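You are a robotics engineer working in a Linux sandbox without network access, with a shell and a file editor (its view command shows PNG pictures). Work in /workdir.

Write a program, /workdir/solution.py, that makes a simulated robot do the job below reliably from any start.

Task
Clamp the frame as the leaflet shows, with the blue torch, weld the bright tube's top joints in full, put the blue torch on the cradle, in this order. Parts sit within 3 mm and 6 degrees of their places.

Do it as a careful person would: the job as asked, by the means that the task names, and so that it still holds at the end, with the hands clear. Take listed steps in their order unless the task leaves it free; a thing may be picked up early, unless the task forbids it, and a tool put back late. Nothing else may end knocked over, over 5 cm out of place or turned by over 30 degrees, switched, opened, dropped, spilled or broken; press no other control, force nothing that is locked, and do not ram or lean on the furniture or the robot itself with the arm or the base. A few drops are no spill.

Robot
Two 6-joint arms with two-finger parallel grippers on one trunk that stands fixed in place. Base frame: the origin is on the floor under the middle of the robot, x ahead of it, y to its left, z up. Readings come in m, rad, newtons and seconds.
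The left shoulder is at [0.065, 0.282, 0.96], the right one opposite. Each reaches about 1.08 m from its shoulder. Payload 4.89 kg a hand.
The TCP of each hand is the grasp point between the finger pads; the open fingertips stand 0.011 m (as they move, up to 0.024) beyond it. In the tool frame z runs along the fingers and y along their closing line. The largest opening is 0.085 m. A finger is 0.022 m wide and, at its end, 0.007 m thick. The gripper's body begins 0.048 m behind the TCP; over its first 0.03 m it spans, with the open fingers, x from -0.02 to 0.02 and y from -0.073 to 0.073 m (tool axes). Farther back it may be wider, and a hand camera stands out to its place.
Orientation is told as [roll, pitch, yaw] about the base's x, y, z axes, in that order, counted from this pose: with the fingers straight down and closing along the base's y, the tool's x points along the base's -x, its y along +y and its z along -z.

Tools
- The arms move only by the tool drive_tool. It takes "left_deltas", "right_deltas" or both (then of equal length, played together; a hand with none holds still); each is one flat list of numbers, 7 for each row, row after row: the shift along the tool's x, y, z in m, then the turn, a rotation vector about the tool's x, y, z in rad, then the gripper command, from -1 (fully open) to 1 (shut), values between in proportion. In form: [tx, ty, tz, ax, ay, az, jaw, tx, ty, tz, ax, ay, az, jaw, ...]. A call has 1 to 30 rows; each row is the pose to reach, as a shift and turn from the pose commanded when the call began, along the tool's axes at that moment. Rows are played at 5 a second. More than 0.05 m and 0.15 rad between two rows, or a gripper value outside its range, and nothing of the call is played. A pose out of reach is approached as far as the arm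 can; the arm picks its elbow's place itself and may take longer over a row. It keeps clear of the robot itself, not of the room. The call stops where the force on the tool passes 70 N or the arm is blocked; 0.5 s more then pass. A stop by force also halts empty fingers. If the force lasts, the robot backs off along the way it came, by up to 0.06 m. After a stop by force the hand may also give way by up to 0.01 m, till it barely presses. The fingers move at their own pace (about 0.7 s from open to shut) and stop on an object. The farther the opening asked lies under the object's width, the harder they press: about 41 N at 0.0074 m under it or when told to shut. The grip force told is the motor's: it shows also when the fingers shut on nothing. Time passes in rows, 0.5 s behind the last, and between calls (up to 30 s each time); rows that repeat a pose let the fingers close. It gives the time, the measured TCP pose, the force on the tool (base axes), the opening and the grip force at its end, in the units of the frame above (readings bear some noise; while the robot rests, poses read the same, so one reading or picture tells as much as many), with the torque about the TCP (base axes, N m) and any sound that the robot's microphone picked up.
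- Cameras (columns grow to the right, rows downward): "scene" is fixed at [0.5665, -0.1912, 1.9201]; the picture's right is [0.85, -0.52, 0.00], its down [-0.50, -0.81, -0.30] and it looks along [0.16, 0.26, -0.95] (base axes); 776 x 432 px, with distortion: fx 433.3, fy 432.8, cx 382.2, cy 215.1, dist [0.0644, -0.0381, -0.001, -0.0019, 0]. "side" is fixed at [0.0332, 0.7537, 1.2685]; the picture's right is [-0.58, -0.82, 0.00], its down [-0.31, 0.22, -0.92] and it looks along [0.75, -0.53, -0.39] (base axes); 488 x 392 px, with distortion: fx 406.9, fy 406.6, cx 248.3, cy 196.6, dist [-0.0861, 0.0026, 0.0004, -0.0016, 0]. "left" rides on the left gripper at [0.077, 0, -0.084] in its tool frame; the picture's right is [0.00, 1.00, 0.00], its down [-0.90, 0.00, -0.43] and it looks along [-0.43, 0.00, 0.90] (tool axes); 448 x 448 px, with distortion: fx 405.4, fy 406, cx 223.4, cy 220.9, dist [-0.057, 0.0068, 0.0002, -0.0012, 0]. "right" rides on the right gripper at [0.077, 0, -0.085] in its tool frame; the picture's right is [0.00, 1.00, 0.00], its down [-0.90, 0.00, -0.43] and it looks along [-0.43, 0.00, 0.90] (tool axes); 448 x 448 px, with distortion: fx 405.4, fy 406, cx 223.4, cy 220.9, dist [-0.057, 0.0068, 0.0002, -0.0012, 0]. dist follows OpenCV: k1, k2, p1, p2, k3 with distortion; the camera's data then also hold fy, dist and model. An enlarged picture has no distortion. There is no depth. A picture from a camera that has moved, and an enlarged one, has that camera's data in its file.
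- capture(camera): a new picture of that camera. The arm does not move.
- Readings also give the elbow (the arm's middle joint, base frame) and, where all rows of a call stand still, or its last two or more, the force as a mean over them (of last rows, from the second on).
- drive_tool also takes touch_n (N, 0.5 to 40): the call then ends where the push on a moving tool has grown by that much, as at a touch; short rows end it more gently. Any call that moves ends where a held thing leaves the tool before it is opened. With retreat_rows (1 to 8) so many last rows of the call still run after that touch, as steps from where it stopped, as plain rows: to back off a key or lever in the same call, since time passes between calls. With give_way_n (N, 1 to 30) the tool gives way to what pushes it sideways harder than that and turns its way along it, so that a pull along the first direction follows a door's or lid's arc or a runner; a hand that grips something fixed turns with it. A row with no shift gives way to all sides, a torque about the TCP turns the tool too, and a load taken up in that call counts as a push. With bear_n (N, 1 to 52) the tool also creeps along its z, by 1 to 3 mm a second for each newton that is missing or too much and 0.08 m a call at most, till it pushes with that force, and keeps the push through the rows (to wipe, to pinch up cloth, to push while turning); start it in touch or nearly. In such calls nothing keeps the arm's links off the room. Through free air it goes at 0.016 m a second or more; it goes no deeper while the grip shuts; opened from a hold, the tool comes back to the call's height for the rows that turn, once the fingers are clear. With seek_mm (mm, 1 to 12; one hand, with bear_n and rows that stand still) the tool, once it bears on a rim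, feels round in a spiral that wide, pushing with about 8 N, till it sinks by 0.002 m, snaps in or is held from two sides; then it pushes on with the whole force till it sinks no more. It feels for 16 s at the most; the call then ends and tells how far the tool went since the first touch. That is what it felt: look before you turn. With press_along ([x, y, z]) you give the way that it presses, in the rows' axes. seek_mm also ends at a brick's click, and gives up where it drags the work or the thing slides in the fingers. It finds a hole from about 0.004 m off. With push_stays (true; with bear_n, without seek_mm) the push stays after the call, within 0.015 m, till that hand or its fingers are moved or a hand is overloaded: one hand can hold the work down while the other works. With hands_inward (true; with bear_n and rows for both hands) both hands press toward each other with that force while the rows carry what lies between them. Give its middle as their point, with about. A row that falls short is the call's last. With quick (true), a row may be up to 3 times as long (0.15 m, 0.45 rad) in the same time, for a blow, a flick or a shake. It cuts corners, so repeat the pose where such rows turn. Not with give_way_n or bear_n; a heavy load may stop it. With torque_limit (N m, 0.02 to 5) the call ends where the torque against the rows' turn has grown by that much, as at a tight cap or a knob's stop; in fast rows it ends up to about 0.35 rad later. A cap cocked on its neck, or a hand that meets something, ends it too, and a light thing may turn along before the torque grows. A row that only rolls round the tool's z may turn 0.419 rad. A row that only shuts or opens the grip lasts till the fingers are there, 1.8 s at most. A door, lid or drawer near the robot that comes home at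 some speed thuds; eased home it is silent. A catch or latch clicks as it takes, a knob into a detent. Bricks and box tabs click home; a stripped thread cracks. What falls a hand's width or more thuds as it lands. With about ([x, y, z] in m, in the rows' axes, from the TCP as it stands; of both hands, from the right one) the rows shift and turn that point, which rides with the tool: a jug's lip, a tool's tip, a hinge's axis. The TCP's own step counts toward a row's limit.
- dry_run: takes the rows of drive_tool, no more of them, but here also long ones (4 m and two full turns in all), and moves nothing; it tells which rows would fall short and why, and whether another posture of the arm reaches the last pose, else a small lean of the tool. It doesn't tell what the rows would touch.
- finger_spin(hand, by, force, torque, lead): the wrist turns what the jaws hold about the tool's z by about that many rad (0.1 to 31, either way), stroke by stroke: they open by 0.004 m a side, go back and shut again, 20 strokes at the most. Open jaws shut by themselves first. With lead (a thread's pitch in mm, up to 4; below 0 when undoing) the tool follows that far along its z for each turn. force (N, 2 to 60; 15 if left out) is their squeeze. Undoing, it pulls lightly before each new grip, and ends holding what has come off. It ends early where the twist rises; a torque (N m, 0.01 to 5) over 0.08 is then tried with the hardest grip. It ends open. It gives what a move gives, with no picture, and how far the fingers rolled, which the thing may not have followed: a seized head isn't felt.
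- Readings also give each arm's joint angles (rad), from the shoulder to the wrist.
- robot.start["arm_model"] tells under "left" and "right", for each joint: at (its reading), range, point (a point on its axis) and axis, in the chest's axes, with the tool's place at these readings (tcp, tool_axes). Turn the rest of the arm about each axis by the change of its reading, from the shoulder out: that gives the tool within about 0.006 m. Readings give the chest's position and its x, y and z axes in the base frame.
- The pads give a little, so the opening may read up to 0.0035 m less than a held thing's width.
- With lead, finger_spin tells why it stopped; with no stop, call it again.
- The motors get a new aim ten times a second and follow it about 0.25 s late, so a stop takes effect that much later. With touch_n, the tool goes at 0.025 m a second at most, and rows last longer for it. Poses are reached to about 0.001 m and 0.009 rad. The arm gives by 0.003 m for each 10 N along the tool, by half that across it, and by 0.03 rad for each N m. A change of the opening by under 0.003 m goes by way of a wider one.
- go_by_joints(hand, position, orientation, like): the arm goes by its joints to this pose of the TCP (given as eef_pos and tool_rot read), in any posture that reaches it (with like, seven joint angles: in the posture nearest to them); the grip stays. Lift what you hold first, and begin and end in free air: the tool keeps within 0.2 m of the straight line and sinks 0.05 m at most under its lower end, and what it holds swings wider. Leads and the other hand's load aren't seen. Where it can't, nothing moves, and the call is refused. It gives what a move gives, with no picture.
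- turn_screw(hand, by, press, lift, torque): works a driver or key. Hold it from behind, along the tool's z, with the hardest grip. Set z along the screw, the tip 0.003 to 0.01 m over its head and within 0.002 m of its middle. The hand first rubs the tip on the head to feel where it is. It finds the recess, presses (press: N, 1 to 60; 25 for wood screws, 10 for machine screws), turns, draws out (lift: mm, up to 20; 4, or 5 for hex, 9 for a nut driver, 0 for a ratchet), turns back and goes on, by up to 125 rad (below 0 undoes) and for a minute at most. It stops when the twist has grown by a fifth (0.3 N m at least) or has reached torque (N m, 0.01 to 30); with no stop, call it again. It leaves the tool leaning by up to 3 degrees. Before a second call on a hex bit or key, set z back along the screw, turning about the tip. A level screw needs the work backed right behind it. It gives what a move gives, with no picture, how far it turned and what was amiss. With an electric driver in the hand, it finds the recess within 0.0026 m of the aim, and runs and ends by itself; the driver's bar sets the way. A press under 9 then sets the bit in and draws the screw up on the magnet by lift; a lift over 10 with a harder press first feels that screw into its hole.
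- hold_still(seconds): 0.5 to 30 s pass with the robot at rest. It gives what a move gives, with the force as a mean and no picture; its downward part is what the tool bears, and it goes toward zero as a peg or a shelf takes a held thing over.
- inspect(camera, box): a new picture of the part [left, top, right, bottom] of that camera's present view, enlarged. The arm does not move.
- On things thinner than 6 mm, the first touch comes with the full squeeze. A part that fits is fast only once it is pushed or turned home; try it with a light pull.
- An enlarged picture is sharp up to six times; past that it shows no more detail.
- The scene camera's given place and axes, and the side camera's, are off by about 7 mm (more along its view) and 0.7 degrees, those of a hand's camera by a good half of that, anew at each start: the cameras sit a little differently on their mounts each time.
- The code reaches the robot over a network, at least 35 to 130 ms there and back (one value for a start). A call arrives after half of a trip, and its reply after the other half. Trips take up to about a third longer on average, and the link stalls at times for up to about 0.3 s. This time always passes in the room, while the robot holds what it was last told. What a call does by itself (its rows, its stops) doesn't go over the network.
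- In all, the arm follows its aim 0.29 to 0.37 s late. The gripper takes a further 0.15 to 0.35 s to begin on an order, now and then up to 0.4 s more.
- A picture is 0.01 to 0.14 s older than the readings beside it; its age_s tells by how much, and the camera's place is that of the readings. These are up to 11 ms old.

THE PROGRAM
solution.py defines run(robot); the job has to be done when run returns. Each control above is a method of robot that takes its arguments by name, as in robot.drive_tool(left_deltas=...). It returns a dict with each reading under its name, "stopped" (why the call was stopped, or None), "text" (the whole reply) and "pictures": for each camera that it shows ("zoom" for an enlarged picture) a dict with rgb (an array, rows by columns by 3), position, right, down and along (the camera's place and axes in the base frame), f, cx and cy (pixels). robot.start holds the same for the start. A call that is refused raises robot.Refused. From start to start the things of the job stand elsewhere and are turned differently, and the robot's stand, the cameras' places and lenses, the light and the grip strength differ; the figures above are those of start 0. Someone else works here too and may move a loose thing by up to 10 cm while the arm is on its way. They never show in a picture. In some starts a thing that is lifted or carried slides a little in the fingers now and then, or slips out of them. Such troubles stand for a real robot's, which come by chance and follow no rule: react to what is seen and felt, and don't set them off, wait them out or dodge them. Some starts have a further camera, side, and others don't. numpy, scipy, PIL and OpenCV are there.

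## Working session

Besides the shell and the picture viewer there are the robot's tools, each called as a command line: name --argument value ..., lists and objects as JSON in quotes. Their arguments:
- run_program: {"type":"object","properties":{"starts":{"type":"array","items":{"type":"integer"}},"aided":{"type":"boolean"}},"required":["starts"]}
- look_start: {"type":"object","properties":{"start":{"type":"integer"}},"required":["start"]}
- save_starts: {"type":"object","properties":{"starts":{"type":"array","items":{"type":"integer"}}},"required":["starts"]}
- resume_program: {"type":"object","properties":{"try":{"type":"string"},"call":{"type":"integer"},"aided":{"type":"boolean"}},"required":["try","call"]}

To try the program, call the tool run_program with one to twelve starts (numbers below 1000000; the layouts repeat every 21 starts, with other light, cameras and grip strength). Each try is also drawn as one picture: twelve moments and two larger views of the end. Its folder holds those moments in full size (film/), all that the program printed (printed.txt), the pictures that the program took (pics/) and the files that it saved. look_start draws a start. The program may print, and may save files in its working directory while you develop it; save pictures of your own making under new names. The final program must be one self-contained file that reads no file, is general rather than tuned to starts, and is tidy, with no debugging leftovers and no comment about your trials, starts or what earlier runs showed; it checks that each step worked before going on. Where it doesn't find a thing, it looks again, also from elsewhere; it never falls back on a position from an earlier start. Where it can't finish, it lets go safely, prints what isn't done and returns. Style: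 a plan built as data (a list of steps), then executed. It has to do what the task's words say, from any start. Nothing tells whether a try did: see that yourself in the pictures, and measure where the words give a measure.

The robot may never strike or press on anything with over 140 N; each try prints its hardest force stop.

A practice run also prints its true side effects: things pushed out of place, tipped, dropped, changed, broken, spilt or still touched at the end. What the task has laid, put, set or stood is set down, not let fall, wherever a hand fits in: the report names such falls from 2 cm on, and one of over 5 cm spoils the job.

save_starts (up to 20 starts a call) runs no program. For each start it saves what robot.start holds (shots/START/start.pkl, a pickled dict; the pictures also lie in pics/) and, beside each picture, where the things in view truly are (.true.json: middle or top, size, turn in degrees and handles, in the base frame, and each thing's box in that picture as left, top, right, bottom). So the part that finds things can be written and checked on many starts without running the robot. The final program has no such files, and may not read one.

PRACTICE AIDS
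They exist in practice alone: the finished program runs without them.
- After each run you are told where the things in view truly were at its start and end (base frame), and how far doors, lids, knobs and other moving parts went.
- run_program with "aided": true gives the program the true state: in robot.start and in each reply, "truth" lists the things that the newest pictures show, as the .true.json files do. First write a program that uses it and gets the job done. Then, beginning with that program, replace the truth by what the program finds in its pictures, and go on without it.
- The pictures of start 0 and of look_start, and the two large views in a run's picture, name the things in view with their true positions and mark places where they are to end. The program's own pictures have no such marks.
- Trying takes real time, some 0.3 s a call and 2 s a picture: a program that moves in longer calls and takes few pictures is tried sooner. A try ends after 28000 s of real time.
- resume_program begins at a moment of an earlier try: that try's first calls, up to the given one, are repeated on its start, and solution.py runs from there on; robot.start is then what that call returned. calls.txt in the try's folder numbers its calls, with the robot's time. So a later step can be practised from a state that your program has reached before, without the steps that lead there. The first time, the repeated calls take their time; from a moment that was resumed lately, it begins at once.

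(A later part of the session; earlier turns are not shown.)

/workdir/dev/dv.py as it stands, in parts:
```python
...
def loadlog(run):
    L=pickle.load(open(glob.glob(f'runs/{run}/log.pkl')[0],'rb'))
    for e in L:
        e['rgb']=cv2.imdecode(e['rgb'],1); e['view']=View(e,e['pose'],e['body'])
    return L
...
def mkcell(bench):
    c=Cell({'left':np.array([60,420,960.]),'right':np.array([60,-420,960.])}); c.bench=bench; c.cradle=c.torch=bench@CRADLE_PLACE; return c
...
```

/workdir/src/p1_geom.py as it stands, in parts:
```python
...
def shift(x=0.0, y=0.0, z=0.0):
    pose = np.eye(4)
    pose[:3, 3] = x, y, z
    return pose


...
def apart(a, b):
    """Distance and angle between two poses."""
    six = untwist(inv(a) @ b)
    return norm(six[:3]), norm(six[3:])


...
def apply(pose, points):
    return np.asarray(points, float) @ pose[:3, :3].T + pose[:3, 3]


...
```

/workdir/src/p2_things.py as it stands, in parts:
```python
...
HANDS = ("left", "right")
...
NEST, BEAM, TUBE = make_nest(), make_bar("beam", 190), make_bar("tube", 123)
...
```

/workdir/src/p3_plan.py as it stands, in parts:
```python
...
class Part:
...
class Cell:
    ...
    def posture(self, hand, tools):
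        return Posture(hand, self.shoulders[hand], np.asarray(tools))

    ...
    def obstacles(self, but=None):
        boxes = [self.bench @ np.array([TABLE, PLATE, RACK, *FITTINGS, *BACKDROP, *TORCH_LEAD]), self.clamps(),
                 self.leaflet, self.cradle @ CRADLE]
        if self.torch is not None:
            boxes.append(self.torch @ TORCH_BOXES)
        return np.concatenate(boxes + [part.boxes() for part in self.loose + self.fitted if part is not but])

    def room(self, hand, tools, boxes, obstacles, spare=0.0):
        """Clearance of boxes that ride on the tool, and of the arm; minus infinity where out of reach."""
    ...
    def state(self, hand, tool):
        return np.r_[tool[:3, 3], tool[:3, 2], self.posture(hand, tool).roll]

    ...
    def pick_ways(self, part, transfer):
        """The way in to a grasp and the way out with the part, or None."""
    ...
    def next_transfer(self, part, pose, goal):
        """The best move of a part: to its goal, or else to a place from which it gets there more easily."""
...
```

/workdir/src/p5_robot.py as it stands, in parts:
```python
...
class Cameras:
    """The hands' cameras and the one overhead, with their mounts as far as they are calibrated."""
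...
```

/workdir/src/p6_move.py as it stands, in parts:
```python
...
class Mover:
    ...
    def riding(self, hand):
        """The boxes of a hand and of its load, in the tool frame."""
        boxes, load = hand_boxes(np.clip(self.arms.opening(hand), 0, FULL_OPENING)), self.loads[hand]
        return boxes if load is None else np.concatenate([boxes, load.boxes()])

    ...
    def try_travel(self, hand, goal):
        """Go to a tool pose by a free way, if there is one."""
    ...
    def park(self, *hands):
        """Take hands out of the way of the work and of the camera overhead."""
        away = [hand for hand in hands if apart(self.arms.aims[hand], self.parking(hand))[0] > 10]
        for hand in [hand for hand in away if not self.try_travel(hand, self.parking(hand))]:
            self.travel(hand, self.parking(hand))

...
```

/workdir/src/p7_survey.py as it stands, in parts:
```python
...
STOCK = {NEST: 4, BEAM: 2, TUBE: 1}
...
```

run_program --starts '[0,1,3,9]' --aided true

```text
start 0: the program ran to its end; ended at 180 s after 60 calls; force stops 0; side effects: h nest0 is still touched; picture: runs/011_start0/film.png
truly, at the start (base frame, m): yellow nest middle [0.671, 0.374, 0.756], turned -94.0 degrees; yellow nest middle [0.637, 0.136, 0.754], turned 10.0 degrees; yellow nest middle [0.684, 0.306, 0.756], turned -89.0 degrees; yellow nest middle [0.771, -0.178, 0.756], turned -105.0 degrees; dark beam middle [0.833, 0.452, 0.752], turned 153.0 degrees; dark beam middle [0.915, 0.582, 0.752], turned -172.0 degrees; bright tube middle [0.677, 0.494, 0.752], turned 114.0 degrees; blue torch middle [0.925, -0.259, 0.806], turned -90.0 degrees; cradle top [0.925, -0.27, 0.813], turned -90.0 degrees; right fixture clamp lever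 middle [0.817, -0.113, 0.833], turned to 60.0 degrees (shut 0.0, open 60.0); right fixture clamp arm middle [0.817, -0.018, 0.861], turned to 80.0 degrees (shut -2.0, open 82.0); left fixture clamp arm middle [0.817, 0.218, 0.861], turned to 80.0 degrees (shut -2.0, open 82.0); left fixture clamp lever middle [0.817, 0.313, 0.833], turned to 60.0 degrees (shut 0.0, open 60.0); blue torch trigger middle [0.925, -0.24, 0.853], slid to -0.0 (shut 0.0, open 0.005)
truly, at the end (base frame, m): yellow nest middle [0.922, 0.176, 0.805], turned 90.0 degrees; yellow nest middle [0.637, 0.137, 0.754], turned 10.0 degrees; yellow nest middle [0.684, 0.306, 0.756], turned -89.0 degrees; yellow nest middle [0.771, -0.178, 0.756], turned -105.0 degrees; dark beam middle [0.833, 0.452, 0.752], turned 153.0 degrees; dark beam middle [0.915, 0.582, 0.752], turned -172.0 degrees; bright tube middle [0.677, 0.494, 0.752], turned 114.0 degrees; blue torch middle [0.925, -0.259, 0.806], turned -90.0 degrees; cradle top [0.925, -0.27, 0.813], turned -90.0 degrees; left fixture clamp arm middle [0.817, 0.218, 0.861], turned to 80.0 degrees (shut -2.0, open 82.0); right fixture clamp arm middle [0.817, -0.018, 0.861], turned to 80.0 degrees (shut -2.0, open 82.0); right fixture clamp lever middle [0.817, -0.113, 0.833], turned to 60.0 degrees (shut 0.0, open 60.0); left fixture clamp lever middle [0.817, 0.313, 0.833], turned to 60.0 degrees (shut 0.0, open 60.0); blue torch trigger middle [0.925, -0.24, 0.853], slid to -0.0 (shut 0.0, open 0.005); leaflet middle [1.169, 0.297, 0.872], turned -78.0 degrees; orange welder switch middle [1.158, -0.194, 0.88], turned to 90.0 degrees (shut 0.0, open 90.0)
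truly, parts that move: right fixture clamp lever turns from 0 (shut) to 60 (open) degrees: 60 at the start, 60 to 60 on the way, 60 at the end; right fixture clamp arm turns from -2 (shut) to 82 (open) degrees: 80 at the start, 80 to 80 on the way, 80 at the end; left fixture clamp arm turns from -2 (shut) to 82 (open) degrees: 80 at the start, 80 to 80 on the way, 80 at the end; left fixture clamp lever turns from 0 (shut) to 60 (open) degrees: 60 at the start, 60 to 60 on the way, 60 at the end; blue torch trigger slides from 0 (shut) to 5 (open) mm: -0 at the start, -0 to -0 on the way, -0 at the end; orange welder switch turns from 0 (shut) to 90 (open) degrees: 90 at the start, 90 to 90 on the way, 90 at the end; orange welder dial turns from -120 (shut) to 120 (open) degrees: -0 at the start, -0 to -0 on the way, -0 at the end
.97 100.08 771.61   0.     0.    -0.01] {'left': array([-1.71, -2.14, -1.09,  0.05,  0.05,  0.24]), 'right': array([-3.21,  1.94, -6.34, -0.08,  0.09, -0.15]), 'scene': array([ -0.1 ,   0.59, -12.97,   0.12,   0.41,  -0.61])}
== 1 seat the far left nest   call 35 view 12 t 100 real 97
   nest [-174.14  274.44  -11.  ] 0.83 0.84 1.03
   nest [-160.59  206.71  -11.  ] 0.82 0.85 0.99
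   nest [-211.76   35.13  -11.  ] 0.81 0.76 1.17
   nest [ -73.29 -277.94  -11.  ] 0.74 0.75 0.89
   tube [-168.81  393.82  -19.5 ] 0.82 0.62 389
   tube [-99.6   -9.26  12.5 ] 0.57 0.35 389
   tube [ -99.62 -109.83   12.5 ] 0.54 0.49 389
   beam [ 70.08 482.9  -19.51] 0.86 0.87 523
   beam [-11.91 352.71 -19.51] 0.73 0.83 476
   beam [-19.98 330.76 -19.5 ] 0.72 0.45 456
   examine nest 0.87 1195 [ 0.39  0.63  0.77  0.35  1.16 -0.84] [-170.89  273.71  -20.63]
  transfer left final 1.4 36.2 52.2 [ 13.    0.   27.2   0.  180.    0. ]
   unmoved nest 0.93 623 [ 0.09  0.23 -0.5   0.16 -0.05 -0.01]
  grip 36.0 [-0.6 -0.2  0. ] [0.0, -0.01, -0.02] [-0.46 -0.33 -0.69 -0.07  0.05  0.05]
  load 2 0.78 920 [ 3.24  0.24  3.67  0.15 -7.77 -0.09] [0.06 0.05 0.07 0.23 0.2  0.16]
   [drive_tool t=179.5] left hand out of reach, approached as far as the arm can: row 2 (row 2: joint 3 at its end (1 is at the shoulder); short by 0.004 m and 0.087 rad)
seat the far left nest: out of reach
Traceback (most recent call last):
  File "solution.py", line 1611, in carry_out
    action(job, *arguments)
    ~~~~~~^^^^^^^^^^^^^^^^^
  File "solution.py", line 1463, in seat
    part = self.put(transfer.hand, transfer.target, transfer.final)
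  File "solution.py", line 1560, in put
    arms.glide(hand, [shift(z=HOVER) @ tool])
    ~~~~~~~~~~^^^^^^^^^^^^^^^^^^^^^^^^^^^^^^^
  File "solution.py", line 1172, in glide
    return self.drive({hand: [pose for leg in legs for pose in leg + leg[-1:]]}, **options)
           ~~~~~~~~~~^^^^^^^^^^^^^^^^^^^^^^^^^^^^^^^^^^^^^^^^^^^^^^^^^^^^^^^^^^^^^^^^^^^^^^
  File "solution.py", line 1157, in drive
    raise Setback(stop)
<run_path>.Setback: out of reach

During handling of the above exception, another exception occurred:

Traceback (most recent call last):
  File "solution.py", line 1687, in run
    if not carry_out(job, *step): print("NOT DONE"); break
           ~~~~~~~~~^^^^^^^^^^^^
  File "solution.py", line 1615, in carry_out
    job.recover()
    ~~~~~~~~~~~^^
  File "solution.py", line 1589, in recover
    raise SystemError("still holding")
SystemError: still holding

start 1: the program ran to its end; ended at 549 s after 221 calls; force stops 0; side effects: none; picture: runs/011_start1/film.png
truly, at the start (base frame, m): yellow nest middle [0.695, 0.396, 0.756], turned -89.0 degrees; yellow nest middle [0.639, 0.084, 0.757], turned 57.0 degrees; yellow nest middle [0.712, -0.031, 0.756], turned 0.0 degrees; yellow nest middle [0.743, -0.314, 0.756], turned -1.0 degrees; dark beam middle [0.928, 0.328, 0.752], turned 160.0 degrees; dark beam middle [0.905, 0.523, 0.752], turned 135.0 degrees; bright tube middle [0.739, 0.291, 0.752], turned 122.0 degrees; blue torch middle [0.925, -0.309, 0.806], turned -90.0 degrees; cradle top [0.925, -0.32, 0.813], turned -90.0 degrees; left fixture clamp arm middle [0.817, 0.168, 0.861], turned to 80.0 degrees (shut -2.0, open 82.0); left fixture clamp lever middle [0.817, 0.263, 0.833], turned to 60.0 degrees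 (shut 0.0, open 60.0); right fixture clamp lever middle [0.817, -0.163, 0.833], turned to 60.0 degrees (shut 0.0, open 60.0); right fixture clamp arm middle [0.817, -0.068, 0.861], turned to 80.0 degrees (shut -2.0, open 82.0); blue torch trigger middle [0.925, -0.29, 0.853], slid to -0.0 (shut 0.0, open 0.005)
truly, at the end (base frame, m): yellow nest middle [0.767, 0.125, 0.776], turned -90.0 degrees; yellow nest middle [0.923, 0.125, 0.776], turned 90.0 degrees; yellow nest middle [0.767, -0.025, 0.776], turned -90.0 degrees; yellow nest middle [0.923, -0.025, 0.776], turned 90.0 degrees; dark beam middle [0.845, -0.025, 0.79], turned 180.0 degrees; dark beam middle [0.844, 0.125, 0.79], turned -180.0 degrees; bright tube middle [0.739, 0.291, 0.752], turned 122.0 degrees; blue torch middle [0.925, -0.309, 0.806], turned -90.0 degrees; cradle top [0.925, -0.32, 0.813], turned -90.0 degrees; left fixture clamp arm middle [0.817, 0.168, 0.861], turned to 80.0 degrees (shut -2.0, open 82.0); left fixture clamp lever middle [0.817, 0.263, 0.833], turned to 60.0 degrees (shut 0.0, open 60.0); right fixture clamp arm middle [0.817, -0.068, 0.861], turned to 80.0 degrees (shut -2.0, open 82.0); right fixture clamp lever middle [0.817, -0.163, 0.833], turned to 60.0 degrees (shut 0.0, open 60.0); leaflet middle [1.177, 0.323, 0.873], turned -102.0 degrees; blue torch trigger middle [0.925, -0.29, 0.853], slid to -0.0 (shut 0.0, open 0.005)
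truly, parts that move: left fixture clamp arm turns from -2 (shut) to 82 (open) degrees: 80 at the start, 80 to 80 on the way, 80 at the end; left fixture clamp lever turns from 0 (shut) to 60 (open) degrees: 60 at the start, 60 to 60 on the way, 60 at the end; right fixture clamp lever turns from 0 (shut) to 60 (open) degrees: 60 at the start, 60 to 60 on the way, 60 at the end; right fixture clamp arm turns from -2 (shut) to 82 (open) degrees: 80 at the start, 80 to 80 on the way, 80 at the end; blue torch trigger slides from 0 (shut) to 5 (open) mm: -0 at the start, -0 to -0 on the way, -0 at the end; orange welder switch turns from 0 (shut) to 90 (open) degrees: 90 at the start, 90 to 90 on the way, 90 at the end; orange welder dial turns from -120 (shut) to 120 (open) degrees: -0 at the start, -0 to -0 on the way, -0 at the end
     0.     0.  ]
   unmoved nest 0.84 600 [-0.11  0.16 -0.32 -0.02  0.32 -0.01]
  grip 4.7 [-0.4  0.2 -0.4] [0.02, -0.02, -0.04] [-0.52 -0.27  0.23 -0.1  -0.27 -0.33]
  load 2 0.78 845 [ 0.54 -0.16 -0.67 -0.4   0.47  0.28] [0.1  0.05 0.07 0.19 0.21 0.18]
  above [-0.    0.18  0.2 ] [-0.18 -0.14 31.78] [ 0.  -1.  -2.5]
  lowered False [0.11 0.3  0.2 ] [0.32 0.26 0.28] [-2.9 -1.7  7.1] [-0.01, 0.15, -0.05]
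  check 0.83 1012 [0.05 0.14 0.12 0.22 0.23 0.3 ]
== 5 lay the right beam in its nests   call 159 view 51 t 406 real 437
   unmoved tube 0.81 389 [ 0.02 -0.06 -0.03 -1.63  0.3  -0.17]
   unmoved beam 0.92 523 [ 0.04  0.   -0.04 -0.28 -0.5   0.02]
   unmoved beam 0.88 522 [-0.04 -0.03 -0.11 -1.44 -0.29  0.06]
   examine beam 0.66 911 [-0.    0.11 -0.09  0.   -0.01 -0.08] [ 82.85 278.21 -19.6 ]
  transfer left final 2.4 25.0 41.0 [ -17.29    0.     26.72 -179.32   -0.     15.69]
   unmoved beam 0.85 328 [-1.    0.29 -0.78 -0.17 -0.2   0.03]
  grip 24.7 [ 0.1 -0.2  0.1] [-0.06, -0.13, -0.01] [-0.17 -0.1  -0.27 -0.19 -0.09 -0.11]
  load 2 0.64 633 [ 0.05  0.25  0.47 -0.25  0.05 -0.08] [0.11 0.1  0.14 0.61 0.1  0.15]
  above [ 0.12  0.14 -0.05] [ 0.5   0.22 31.21] [ 0.7 -0.7 -2.5]
  lowered False [ 0.   -0.27  0.05] [-0.1   0.22 -0.59] [-0.8  0.7  4.1] [0.09, 0.05, -0.05]
  check 0.64 591 [-0.07  0.04 -0.27 -3.25 -0.15  0.01]
== 6 lay the left beam in its nests   call 189 view 61 t 472 real 507
   unmoved tube 0.8 389 [ 0.02 -0.07 -0.02 -1.62  0.29 -0.16]
   unmoved beam 0.88 522 [-0.04 -0.03 -0.11 -1.43 -0.29  0.06]
   examine beam 0.61 978 [-0.    0.04 -0.11 -0.02 -0.01 -0.04] [ 59.88 473.6  -19.62]
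  transfer left final 1.4 25.0 41.0 [ -4.71   0.    26.72 179.32   0.    15.69]
  grip 24.7 [-0.5  0.6  0.5] [0.2, 0.2, 0.01] [-0.49  1.26  0.41  0.   -0.04  0.11]
  load 2 0.71 663 [-0.66  0.01  0.26 -0.26  0.03 -0.02] [0.12 0.11 0.12 0.63 0.1  0.14]
  above [ 0.26  0.05 -0.18] [ 0.85 -0.32 31.32] [ 0.1  0.  -2.3]
  lowered False [0.04 0.17 0.26] [-0.25  0.18 -0.88] [-0.3  0.6  5.3] [0.11, 0.05, -0.01]
  check 0.57 613 [ 0.4   0.04 -0.15 -0.92  0.25  0.01]
== 7 lay the bright tube in its saddles   call 220 view 71 t 541 real 641
lay the bright tube in its saddles: no free way for the left hand
lay the bright tube in its saddles: no free way for the left hand
lay the bright tube in its saddles: no free way for the left hand
lay the bright tube in its saddles: no free way for the left hand
lay the bright tube in its saddles: no free way for the left hand
NOT DONE

start 3: the program ran to its end; ended at 442 s after 171 calls; force stops 0; side effects: none; picture: runs/011_start3/film.png
truly, at the start (base frame, m): yellow nest middle [0.65, 0.198, 0.754], turned 61.0 degrees; yellow nest middle [0.634, -0.073, 0.754], turned 37.0 degrees; yellow nest middle [0.755, -0.37, 0.756], turned -172.0 degrees; yellow nest middle [0.846, -0.257, 0.756], turned -93.0 degrees; dark beam middle [0.884, 0.282, 0.752], turned 167.0 degrees; dark beam middle [0.84, 0.445, 0.752], turned -68.0 degrees; bright tube middle [0.734, 0.322, 0.752], turned 103.0 degrees; blue torch middle [0.925, -0.359, 0.806], turned -90.0 degrees; cradle top [0.925, -0.37, 0.813], turned -90.0 degrees; left fixture clamp arm middle [0.817, 0.118, 0.861], turned to 80.0 degrees (shut -2.0, open 82.0); left fixture clamp lever middle [0.817, 0.213, 0.833], turned to 60.0 degrees (shut 0.0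, open 60.0); blue torch trigger middle [0.925, -0.34, 0.853], slid to -0.0 (shut 0.0, open 0.005); right fixture clamp lever middle [0.817, -0.213, 0.833], turned to 60.0 degrees (shut 0.0, open 60.0); right fixture clamp arm middle [0.817, -0.118, 0.861], turned to 80.0 degrees (shut -2.0, open 82.0)
truly, at the end (base frame, m): yellow nest middle [0.768, -0.075, 0.776], turned -90.0 degrees; yellow nest middle [0.923, 0.075, 0.776], turned 90.0 degrees; yellow nest middle [0.768, 0.075, 0.776], turned -90.0 degrees; yellow nest middle [0.922, -0.075, 0.776], turned 90.0 degrees; dark beam middle [0.884, 0.282, 0.752], turned 167.0 degrees; dark beam middle [0.84, 0.445, 0.752], turned -68.0 degrees; bright tube middle [0.734, 0.322, 0.752], turned 103.0 degrees; blue torch middle [0.925, -0.359, 0.806], turned -90.0 degrees; cradle top [0.925, -0.37, 0.813], turned -90.0 degrees; right fixture clamp arm middle [0.817, -0.118, 0.861], turned to 80.0 degrees (shut -2.0, open 82.0); right fixture clamp lever middle [0.817, -0.213, 0.833], turned to 60.0 degrees (shut 0.0, open 60.0); left fixture clamp arm middle [0.817, 0.118, 0.861], turned to 80.0 degrees (shut -2.0, open 82.0); left fixture clamp lever middle [0.817, 0.213, 0.833], turned to 60.0 degrees (shut 0.0, open 60.0); blue torch trigger middle [0.925, -0.34, 0.853], slid to -0.0 (shut 0.0, open 0.005)
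truly, parts that move: left fixture clamp arm turns from -2 (shut) to 82 (open) degrees: 80 at the start, 80 to 80 on the way, 80 at the end; left fixture clamp lever turns from 0 (shut) to 60 (open) degrees: 60 at the start, 60 to 60 on the way, 60 at the end; blue torch trigger slides from 0 (shut) to 5 (open) mm: -0 at the start, -0 to -0 on the way, -0 at the end; right fixture clamp lever turns from 0 (shut) to 60 (open) degrees: 60 at the start, 60 to 60 on the way, 60 at the end; right fixture clamp arm turns from -2 (shut) to 82 (open) degrees: 80 at the start, 80 to 80 on the way, 80 at the end; orange welder switch turns from 0 (shut) to 90 (open) degrees: 90 at the start, 90 to 90 on the way, 90 at the end; orange welder dial turns from -120 (shut) to 120 (open) degrees: -0 at the start, -0 to -0 on the way, -0 at the end
137 view 43 t 359 real 390
   unmoved nest 0.74 493 [ 0.03  0.03 -0.05 -0.42 -0.11 -0.11]
   unmoved tube 0.75 389 [-0.05  0.46 -0.13 -2.93  0.23  0.08]
   unmoved beam 0.9 502 [ 0.03 -0.05 -0.13 -2.24 -0.44  0.02]
   unmoved beam 0.77 523 [-0.09 -0.01 -0.16 -3.12  0.84 -0.07]
   examine nest 0.84 1123 [ 0.03  2.04 -1.34  2.64  0.21  0.57] [-198.52  196.88  -21.57]
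  transfer left final 3.5 36.2 45.2 [  3.    0.   36.2   0.  180.    0. ]
   unmoved nest 0.84 623 [ 0.09 -0.05  0.18 -0.16 -0.14  0.28]
  grip 36.3 [ 0.3  1.1 -0.5] [0.02, -0.02, 0.02] [-0.54 -0.18  0.54 -0.06 -0.08  0.06]
  load 2 0.67 1062 [-0.36  0.39 -1.27  0.45  0.33  0.09] [0.08 0.04 0.08 0.29 0.22 0.14]
  above [ 0.22 -0.05 -0.05] [-0.81 -0.1  31.92] [ 0.8  0.8 -1.7]
  lowered True [ 0.28  0.07 -0.05] [-0.01 -0.9   0.42] [ 0.2 -0.3  0.7] [-0.01, 0.08, -0.03]
  check 0.85 1114 [-0.67 -0.4  -0.34  0.19 -0.21  0.26]
== 5 lay the right beam in its nests   call 169 view 53 t 436 real 465
Traceback (most recent call last):
  File "solution.py", line 1687, in run
    if not carry_out(job, *step): print("NOT DONE"); break
           ~~~~~~~~~^^^^^^^^^^^^
  File "solution.py", line 1611, in carry_out
    action(job, *arguments)
    ~~~~~~^^^^^^^^^^^^^^^^^
  File "solution.py", line 1447, in seat
    self.survey()
    ~~~~~~~~~~~^^
  File "solution.py", line 1349, in survey
    cell, views = self.cell, self.overhead_views()
                             ~~~~~~~~~~~~~~~~~~~^^
  File "solution.py", line 1340, in overhead_views
    self.park(*HANDS)
    ~~~~~~~~~^^^^^^^^
  File "solution.py", line 1256, in park
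    for hand in [hand for hand in away if not self.try_travel(hand, self.parking(hand))]:
                                              ~~~~~~~~~~~~~~~^^^^^^^^^^^^^^^^^^^^^^^^^^
  File "solution.py", line 1242, in try_travel
    self.arms.drive({hand: [pose for leg in legs for pose in (*leg, leg[-1])] + [goal]})
    ~~~~~~~~~~~~~~~^^^^^^^^^^^^^^^^^^^^^^^^^^^^^^^^^^^^^^^^^^^^^^^^^^^^^^^^^^^^^^^^^^^^^
  File "solution.py", line 1150, in drive
    self.readings = self.robot.drive_tool(**rows, **options)
                    ~~~~~~~~~~~~~~~~~~~~~^^^^^^^^^^^^^^^^^^^
  File "solution.py", line 1635, in call
    r = getattr(s.r, name)(**kw); s.calls += 1
Refused: row 7 steps farther than a row can; nothing moved

start 9: the program ran to its end; ended at 388 s after 121 calls; force stops 0; side effects: none; picture: runs/011_start9/film.png
truly, at the start (base frame, m): yellow nest middle [0.676, 0.232, 0.757], turned 0.0 degrees; yellow nest middle [0.676, 0.142, 0.757], turned 0.0 degrees; yellow nest middle [0.656, -0.232, 0.756], turned -108.0 degrees; yellow nest middle [0.835, -0.19, 0.756], turned 104.0 degrees; dark beam middle [0.905, 0.372, 0.752], turned -156.0 degrees; dark beam middle [0.762, 0.513, 0.752], turned 97.0 degrees; bright tube middle [0.72, 0.337, 0.752], turned -159.0 degrees; blue torch middle [0.925, -0.259, 0.806], turned -90.0 degrees; cradle top [0.925, -0.27, 0.813], turned -90.0 degrees; left fixture clamp arm middle [0.817, 0.218, 0.861], turned to 80.0 degrees (shut -2.0, open 82.0); left fixture clamp lever middle [0.817, 0.313, 0.833], turned to 60.0 degrees (shut 0.0, open 60.0); right fixture clamp arm middle [0.817, -0.018, 0.861], turned to 80.0 degrees (shut -2.0, open 82.0); right fixture clamp lever middle [0.817, -0.113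, 0.833], turned to 60.0 degrees (shut 0.0, open 60.0)
truly, at the end (base frame, m): yellow nest middle [0.676, 0.232, 0.757], turned 0.0 degrees; yellow nest middle [0.923, 0.175, 0.776], turned 90.0 degrees; yellow nest middle [0.656, -0.232, 0.756], turned -108.0 degrees; yellow nest middle [0.835, -0.19, 0.756], turned 104.0 degrees; dark beam middle [0.905, 0.372, 0.752], turned -156.0 degrees; dark beam middle [0.762, 0.513, 0.752], turned 97.0 degrees; bright tube middle [0.72, 0.337, 0.752], turned -159.0 degrees; blue torch middle [0.925, -0.259, 0.806], turned -90.0 degrees; right fixture clamp lever middle [0.817, -0.113, 0.833], turned to 60.0 degrees (shut 0.0, open 60.0); right fixture clamp arm middle [0.817, -0.018, 0.861], turned to 80.0 degrees (shut -2.0, open 82.0); orange welder switch middle [1.158, -0.194, 0.88], turned to 90.0 degrees (shut 0.0, open 90.0); orange welder dial middle [1.158, -0.268, 0.88], turned to -0.0 degrees (shut -120.0, open 120.0); blue torch lead middle [1.064, -0.451, 0.76]; left fixture clamp arm middle [0.817, 0.218, 0.861], turned to 80.0 degrees (shut -2.0, open 82.0)
truly, parts that move: left fixture clamp arm turns from -2 (shut) to 82 (open) degrees: 80 at the start, 80 to 80 on the way, 80 at the end; left fixture clamp lever turns from 0 (shut) to 60 (open) degrees: 60 at the start, 60 to 60 on the way, 60 at the end; right fixture clamp arm turns from -2 (shut) to 82 (open) degrees: 80 at the start, 80 to 80 on the way, 80 at the end; right fixture clamp lever turns from 0 (shut) to 60 (open) degrees: 60 at the start, 60 to 60 on the way, 60 at the end; blue torch trigger slides from 0 (shut) to 5 (open) mm: -0 at the start, -0 to -0 on the way, -0 at the end; orange welder switch turns from 0 (shut) to 90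 (open) degrees: 90 at the start, 90 to 90 on the way, 90 at the end; orange welder dial turns from -120 (shut) to 120 (open) degrees: -0 at the start, -0 to -0 on the way, -0 at the end
.   150.     0.  ]
seat the far right nest: no free way for the right hand
   unmoved nest 0.69 653 [ 0.06  0.03 -0.12  0.22 -0.14  0.02]
   unmoved nest 0.73 614 [-0.11 -0.08 -0.02 -0.28  0.46 -0.07]
   unmoved nest 0.71 614 [ 0.21  0.44 -0.16 -0.03 -0.77  0.37]
   unmoved tube 0.95 342 [ 0.03  0.02 -0.05  1.69 -0.08  0.03]
   unmoved beam 0.91 523 [ 0.01  0.   -0.01  0.41  0.02  0.  ]
   unmoved beam 0.87 426 [ 0.02  0.01 -0.05  1.14  0.48  0.1 ]
   examine nest 0.84 1228 [-0.06  0.04  0.17 -0.05 -0.12  0.05] [ -12.99 -290.74  -20.94]
  transfer right final 4.7 5.0 15.0 [-11.45  15.6   34.83   0.   150.     0.  ]
seat the far right nest: no free way for the right hand
   unmoved nest 0.69 653 [ 0.04 -0.02 -0.13  0.17 -0.1  -0.04]
   unmoved nest 0.73 614 [-0.09 -0.08 -0.02 -0.27  0.49 -0.02]
   unmoved nest 0.71 614 [ 0.27  0.41 -0.16 -0.09 -0.71  0.44]
   unmoved tube 0.95 342 [ 0.03  0.02 -0.05  1.69 -0.08  0.02]
   unmoved beam 0.92 523 [-0.   -0.   -0.01  0.41  0.05  0.  ]
   unmoved beam 0.87 426 [ 0.    0.01 -0.05  1.15  0.48  0.11]
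   examine nest 0.86 1228 [ 0.01 -0.03 -0.   -0.    0.09 -0.06] [ -12.97 -290.77  -20.94]
  transfer right final 4.7 5.0 15.0 [-11.45  15.6   34.83   0.   150.     0.  ]
seat the far right nest: no free way for the right hand
   unmoved nest 0.71 653 [ 0.01  0.2  -0.11  0.33 -0.07 -0.12]
   unmoved nest 0.73 614 [-0.1  -0.07 -0.02 -0.28  0.45 -0.03]
   unmoved nest 0.71 614 [ 0.25  0.44 -0.16 -0.04 -0.74  0.34]
   unmoved tube 0.95 342 [ 0.03  0.03 -0.05  1.69 -0.08  0.03]
   unmoved beam 0.91 523 [ 0.01  0.   -0.01  0.41  0.03  0.  ]
   unmoved beam 0.87 426 [ 0.01  0.01 -0.05  1.14  0.48  0.11]
   examine nest 0.86 1221 [ 0.07  0.14 -0.11  0.07 -0.11  0.  ] [ -12.93 -290.62  -21.05]
  transfer right final 4.7 5.0 15.0 [-11.45  15.6   34.83   0.   150.     0.  ]
seat the far right nest: no free way for the right hand
   unmoved nest 0.69 653 [ 0.05  0.01 -0.13  0.2  -0.14  0.01]
   unmoved nest 0.73 614 [-0.1  -0.07 -0.02 -0.28  0.45 -0.05]
   unmoved nest 0.71 614 [ 0.17  0.33 -0.15 -0.07 -0.71  0.45]
   unmoved tube 0.94 342 [ 0.03  0.03 -0.05  1.69 -0.07  0.03]
   unmoved beam 0.92 523 [-0.    0.   -0.01  0.41  0.03 -0.  ]
   unmoved beam 0.87 426 [ 0.02  0.01 -0.05  1.15  0.48  0.1 ]
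   examine nest 0.87 1234 [ 0.16 -0.25 -0.05  0.03 -0.03 -0.02] [ -12.71 -290.82  -21.1 ]
  transfer right final 4.7 5.0 15.0 [-11.45  15.6   34.83   0.   150.     0.  ]
seat the far right nest: no free way for the right hand
NOT DONE
```

```bash
cd /workdir; cat >> dev/dv.py <<'EOF'
KINDS={k.name:k for k in STOCK}
class FakeArms(Arms):
    def __init__(s,tools,openings):
        s.aims=dict(tools); s.asked=dict(openings); s.readings={}; s.tracks=[]
    def tool(s,h): return s.aims[h]
    def opening(s,h): return s.asked[h]
    def force(s,h): return np.zeros(3)
    def drive(s,tracks,**o):
        for h,t in tracks.items():
            for k,(a,b) in enumerate(zip([s.aims[h],*t],t)):
                d,an=apart(a,b)
                if d>49 or an>8.4: print('LONG ROW',h,k,len(t),round(d),round(an,1))
            s.aims[h]=t[-1]; s.tracks.append((h,t))
        return False
def job_at(run,n,step=1):
    L=loadlog(run); e=L[n]; S=pickle.load(open(f'runs/{run}/states.pkl','rb')); S=S[max(S)]
    j=JOBC.__new__(JOBC); j.cell=c=mkcell(e['bench']); c.leaflet=S['leaflet']; c.levers=e['levers']; c.shoulders=S['shoulders']
    c.loose=[Part(KINDS[k],p,d) for k,p,d in e['loose']]; c.fitted=[Part(KINDS[k],p,d) for k,p,d in e['fitted']]
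    j.loads={h:l and Part(KINDS[l[0]],l[1]) for h,l in e['loads'].items()}; j.arms=FakeArms(e['tools'],e['openings'])
    j.cameras=Cameras.__new__(Cameras); j.cameras.mounts=S['mounts']; return j,L
JOBC=[c for c in list(globals().values()) if isinstance(c,type) and issubclass(c,Mover)][-1]
EOF
cat > dev/t1.py <<'EOF'
exec(open('dev/dv.py').read())
for run in ('011_start1','011_start3'):
    j,L=job_at(run,-1); c=j.cell; print(run)
    for h in HANDS:
        T=j.arms.aims[h]; print(h,c.state(h,T),c.posture(h,T).stretch,c.room(h,[T],j.riding(h),j.obstacles(h),-5),c.room(h,[T],j.riding(h),c.obstacles(),-5))
    try: j.park(*HANDS)
    except Setback as e: print(e)
    for h in HANDS: print(h,c.state(h,j.arms.aims[h]))
j,L=job_at('011_start9',-1); c=j.cell
part=min((p for p in c.loose if p.kind is NEST),key=lambda p:norm(p.centre-apply(c.bench,[-13,-290,-11])))
t=c.next_transfer(part,part.pose,c.bench@shift(75,-75)); wi,wo=c.pick_ways(part,t); h=t.hand
print(c.state(h,j.arms.aims[h]),[c.state(h,w) for w in wi],c.posture(h,wi[0]).stretch); j.arms.asked[h]=t.opening
print(c.room(h,[j.arms.aims[h],wi[0]],j.riding(h),j.obstacles(h),-5), j.try_travel(h,wi[0]))
EOF
python3 dev/t1.py; grep -v unmoved runs/011_start9/printed.txt | head -40; grep -E "load|lowered|above|check|transfer|grip" runs/011_start[13]/printed.txt | cut -d: -f2
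```

```text
011_start1
left [848.7 125.  843.6  -0.2  -0.   -1.  -10.8] 785.200187920269 [9.7] [9.7]
right [785.8  19.  948.7   0.3   0.4  -0.9 -39.3] 659.1433448064128 [16.] [16.]
no free way for the left hand
left [848.7 125.  843.6  -0.2  -0.   -1.  -10.8]
right [ 400.  -550.  1049.9   -0.    -0.    -1.   -42.5]
011_start3
left [767.5 -76.  839.2  -0.   -0.   -1.  154. ] 764.4478907889479 [16.] [16.]
right [687.  -73.  876.7   0.7  -0.   -0.7  17.3] 484.2874141563171 [16.] [16.]
LONG ROW left 28 35 28 8.4
LONG ROW left 29 35 28 8.6
LONG ROW left 30 35 28 8.8
LONG ROW left 31 35 28 8.9
LONG ROW left 32 35 28 8.9
left [ 399.8  549.9 1049.9   -0.    -0.    -1.    42.5]
right [ 399.8 -550.1 1049.9   -0.    -0.    -1.   -42.5]
[ 857.2 -190.3  867.2   -0.2    0.1   -1.    63.2] [array([ 795.1, -183.9,  824.2,    0.5,    0.1,   -0.9,   -6.8])] 550.1687933389678
[16.  14.1] False
== 0 find the fixture   call 0 view 0 t 0 real 0
calibration 8 0.12027126035039323 [845.22 100.19 771.68   0.     0.    -0.  ] {'left': array([-0.79, -2.35, -1.86,  0.13,  0.1 , -0.2 ]), 'right': array([-3.67, -0.45,  5.63,  0.34, -0.11, -0.05]), 'scene': array([ 0.62,  3.88,  6.3 , -0.57,  0.07,  0.52])}
== 1 seat the far left nest   call 36 view 12 t 100 real 98
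   nest [-188.79 -332.77  -11.  ] 0.8 0.7 1.02
   nest [-169.23   42.02  -11.  ] 0.78 0.73 1.01
   nest [-169.23  132.33  -11.  ] 0.78 0.73 0.95
   nest [  -9.68 -290.62  -11.  ] 0.77 0.71 0.89
   tube [-125.08  236.28  -19.5 ] 0.82 0.88 342
   beam [-82.67 412.64 -19.5 ] 0.82 0.91 523
   beam [ 60.65 272.36 -19.5 ] 0.64 0.85 428
   examine nest 0.87 1210 [ 0.32  0.32  1.71  3.48 -0.95 -0.42] [-169.01   44.81  -19.31]
  transfer left final 1.3 36.2 52.2 [ 13.    0.   30.2   0.  180.    0. ]
  grip 36.2 [-0.6  0.3  0.2] [-0.01, -0.01, 0.01] [ 0.46 -0.   -0.48  0.09  0.13 -0.1 ]
  load 2 0.77 938 [ 0.03  0.5  -0.01  0.28 -0.08 -0.11] [0.07 0.05 0.06 0.22 0.19 0.16]
  above [0.01 0.04 0.11] [-0.15  0.01 32.33] [ 0.7  0.  -1.3]
  lowered False [-0.11 -0.08  0.11] [-0.15 -0.19  0.13] [-3.1  0.5  5.8] [-0.06, -0.01, 0.01]
  check 0.86 1081 [ 0.02 -0.25  0.14 -0.17 -0.14  0.06]
== 2 seat the far right nest   call 65 view 22 t 188 real 226
   examine nest 0.85 1098 [-0.46 -0.4   0.38  0.06  0.86 -0.41] [ -12.92 -290.77  -21.11]
  transfer right final 4.7 5.0 15.0 [-11.45  15.6   34.83   0.   150.     0.  ]
seat the far right nest: no free way for the right hand
   examine nest 0.84 1228 [-0.06  0.04  0.17 -0.05 -0.12  0.05] [ -12.99 -290.74  -20.94]
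  transfer right final 4.7 5.0 15.0 [-11.45  15.6   34.83   0.   150.     0.  ]
seat the far right nest: no free way for the right hand
   examine nest 0.86 1228 [ 0.01 -0.03 -0.   -0.    0.09 -0.06] [ -12.97 -290.77  -20.94]
  transfer right final 4.7 5.0 15.0 [-11.45  15.6   34.83   0.   150.     0.  ]
seat the far right nest: no free way for the right hand
   examine nest 0.86 1221 [ 0.07  0.14 -0.11  0.07 -0.11  0.  ] [ -12.93 -290.62  -21.05]
  transfer right final 4.7 5.0 15.0 [-11.45  15.6   34.83   0.   150.     0.  ]
seat the far right nest: no free way for the right hand
   examine nest 0.87 1234 [ 0.16 -0.25 -0.05  0.03 -0.03 -0.02] [ -12.71 -290.82  -21.1 ]
  transfer right final 4.7 5.0 15.0 [-11.45  15.6   34.83   0.   150.     0.  ]
seat the far right nest: no free way for the right hand
NOT DONE
  transfer left final 1.4 36.2 52.2 [ -0.51   0.    29.89 179.32   0.    15.69]
  grip 35.9 [-0.4  0.  -0.8] [-0.02, 0.01, -0.02] [ 0.51 -0.2  -0.15 -0.03 -0.07  0.09]
  load 2 0.82 858 [-0.58 -0.41  0.08 -0.12 -0.21 -0.12] [0.06 0.05 0.08 0.27 0.24 0.15]
  above [ 0.26 -0.1  -0.24] [ 0.21 -0.55 32.33] [ 0.1  0.1 -1.5]
  lowered False [-0.25  0.01 -0.16] [-0.19  0.15  0.23] [-1.4  1.2  7. ] [-0.07, -0.02, 0.01]
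  check 0.81 942 [ 0.12 -0.64  0.01 -0.04 -0.06  0.01]
  transfer right final 1.1 36.2 52.2 [ -0.51   0.    29.89 179.32   0.    15.69]
  grip 35.7 [0.  0.2 0.2] [-0.03, 0.0, 0.04] [0.52 0.1  0.57 0.01 0.18 0.01]
  load 2 0.81 827 [-0.15 -0.2  -1.6  -0.12 -0.34  0.05] [0.06 0.05 0.08 0.26 0.22 0.16]
  above [-0.11  0.03  0.27] [-0.07  0.62 31.56] [-0.7 -0.4 -0.7]
  lowered True [-0.11  0.03  0.22] [0.13 0.42 0.56] [ 0.8 -1.5  0.5] [0.02, 0.01, -0.03]
  check 0.79 961 [-0.06  0.12  0.13  0.57  0.31  0.07]
  transfer left final 0.5 36.2 52.2 [   6.51    0.     29.89 -179.32   -0.     15.69]
  grip 36.2 [ 0.3 -0.2 -1.4] [-0.02, -0.02, -0.04] [-0.47 -1.39 -0.44  0.11 -0.16 -0.04]
  load 2 0.87 816 [ 0.23 -0.41  0.84 -1.18 -0.34 -0.05] [0.07 0.04 0.07 0.24 0.21 0.15]
  above [-0.03 -0.14  0.02] [ 0.17  0.5  32.66] [-0.1  0.1 -0.2]
  lowered True [-0.2  -0.31  0.1 ] [-0.23  0.2  -0.04] [-1.  -0.1  0.4] [0.0, 0.03, 0.03]
  check 0.87 1000 [-0.01  0.21  0.23  0.14 -0.17 -0.06]
  transfer right final 3.3 5.0 15.0 [ -0.   -15.6   33.89 180.     0.     0.  ]
  grip 4.7 [-0.4  0.2 -0.4] [0.02, -0.02, -0.04] [-0.52 -0.27  0.23 -0.1  -0.27 -0.33]
  load 2 0.78 845 [ 0.54 -0.16 -0.67 -0.4   0.47  0.28] [0.1  0.05 0.07 0.19 0.21 0.18]
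  above [-0.    0.18  0.2 ] [-0.18 -0.14 31.78] [ 0.  -1.  -2.5]
  lowered False [0.11 0.3  0.2 ] [0.32 0.26 0.28] [-2.9 -1.7  7.1] [-0.01, 0.15, -0.05]
  check 0.83 1012 [0.05 0.14 0.12 0.22 0.23 0.3 ]
  transfer left final 2.4 25.0 41.0 [ -17.29    0.     26.72 -179.32   -0.     15.69]
  grip 24.7 [ 0.1 -0.2  0.1] [-0.06, -0.13, -0.01] [-0.17 -0.1  -0.27 -0.19 -0.09 -0.11]
  load 2 0.64 633 [ 0.05  0.25  0.47 -0.25  0.05 -0.08] [0.11 0.1  0.14 0.61 0.1  0.15]
  above [ 0.12  0.14 -0.05] [ 0.5   0.22 31.21] [ 0.7 -0.7 -2.5]
  lowered False [ 0.   -0.27  0.05] [-0.1   0.22 -0.59] [-0.8  0.7  4.1] [0.09, 0.05, -0.05]
  check 0.64 591 [-0.07  0.04 -0.27 -3.25 -0.15  0.01]
  transfer left final 1.4 25.0 41.0 [ -4.71   0.    26.72 179.32   0.    15.69]
  grip 24.7 [-0.5  0.6  0.5] [0.2, 0.2, 0.01] [-0.49  1.26  0.41  0.   -0.04  0.11]
  load 2 0.71 663 [-0.66  0.01  0.26 -0.26  0.03 -0.02] [0.12 0.11 0.12 0.63 0.1  0.14]
  above [ 0.26  0.05 -0.18] [ 0.85 -0.32 31.32] [ 0.1  0.  -2.3]
  lowered False [0.04 0.17 0.26] [-0.25  0.18 -0.88] [-0.3  0.6  5.3] [0.11, 0.05, -0.01]
  check 0.57 613 [ 0.4   0.04 -0.15 -0.92  0.25  0.01]
  transfer left final 2.9 36.2 52.2 [ -1.55   0.    35.8  179.32   0.    15.69]
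  grip 36.0 [ 0.3 -0.2  1. ] [-0.01, -0.06, -0.02] [-0.27  0.44 -0.27  0.23 -0.22  0.08]
  load 2 0.8 828 [ 0.99  0.2   0.17 -1.27 -0.38 -0.17] [0.06 0.05 0.08 0.26 0.23 0.15]
  above [-0.09  0.29 -0.1 ] [-0.07 -0.36 32.65] [-0.7  0.6 -1.6]
  lowered True [-0.38 -0.05 -0.15] [ 0.33 -0.36  0.35] [-0.9  0.3 -0.6] [-0.03, -0.01, -0.02]
  check 0.83 1013 [ 0.06  0.36 -0.18  0.11  0.06  0.03]
  transfer right final 1.4 36.2 52.2 [ -0.51   0.    29.89 179.32   0.    15.69]
  grip 37.1 [-0.7 -1.1  0.1] [-0.03, -0.01, 0.0] [-0.32  2.21  0.2   0.06 -0.13 -0.  ]
  load 2 0.81 858 [ 0.13  1.11 -0.77  2.8   0.59  0.1 ] [0.06 0.05 0.08 0.25 0.22 0.15]
  above [-0.11  0.13 -0.13] [-0.16  0.78 31.79] [ 0.3 -0.5 -1.4]
  lowered False [-0.11 -0.22 -0.13] [-0.36 -0.42  0.69] [-2.5 -0.6  7.6] [-0.02, -0.01, -0.01]
  check 0.87 935 [-0.05  0.03 -0.49  0.32  0.11  0.03]
  transfer right final 0.6 36.2 52.2 [   6.51    0.     29.89 -179.32   -0.     15.69]
  grip 36.2 [-0.1 -0.2 -0.1] [-0.01, 0.01, 0.02] [-0.06  0.75 -1.14  0.25 -0.03 -0.24]
  load 2 0.86 805 [-0.3   1.04  0.88  0.54 -0.19  0.02] [0.07 0.05 0.07 0.23 0.2  0.15]
  above [-0.02 -0.1  -0.19] [ 0.02 -0.27 31.95] [-0.3 -0.7 -2.3]
  lowered True [ 0.43 -0.1  -0.11] [0.72 0.03 8.85] [ 0.1  2.9 -0.8] [0.12, 0.02, 0.03]
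  load 2 0.88 805 [ 0.19 -0.54  0.08  0.02 -0.06  0.01] [0.06 0.05 0.07 0.23 0.19 0.15]
  above [-0.03 -0.16 -0.08] [-1.55 -1.51 31.73] [ 0.6 -0.6 -0.7]
  lowered False [ 0.08 -0.04  0.23] [ 0.65 -0.11  0.13] [ 0.2 -1.3  8.5] [0.07, 0.14, -0.03]
  check 0.87 906 [-0.02  0.19 -0.1  -0.27 -0.07  0.02]
  transfer left final 3.5 36.2 45.2 [  3.    0.   36.2   0.  180.    0. ]
  grip 36.3 [ 0.3  1.1 -0.5] [0.02, -0.02, 0.02] [-0.54 -0.18  0.54 -0.06 -0.08  0.06]
  load 2 0.67 1062 [-0.36  0.39 -1.27  0.45  0.33  0.09] [0.08 0.04 0.08 0.29 0.22 0.14]
  above [ 0.22 -0.05 -0.05] [-0.81 -0.1  31.92] [ 0.8  0.8 -1.7]
  lowered True [ 0.28  0.07 -0.05] [-0.01 -0.9   0.42] [ 0.2 -0.3  0.7] [-0.01, 0.08, -0.03]
  check 0.85 1114 [-0.67 -0.4  -0.34  0.19 -0.21  0.26]
```

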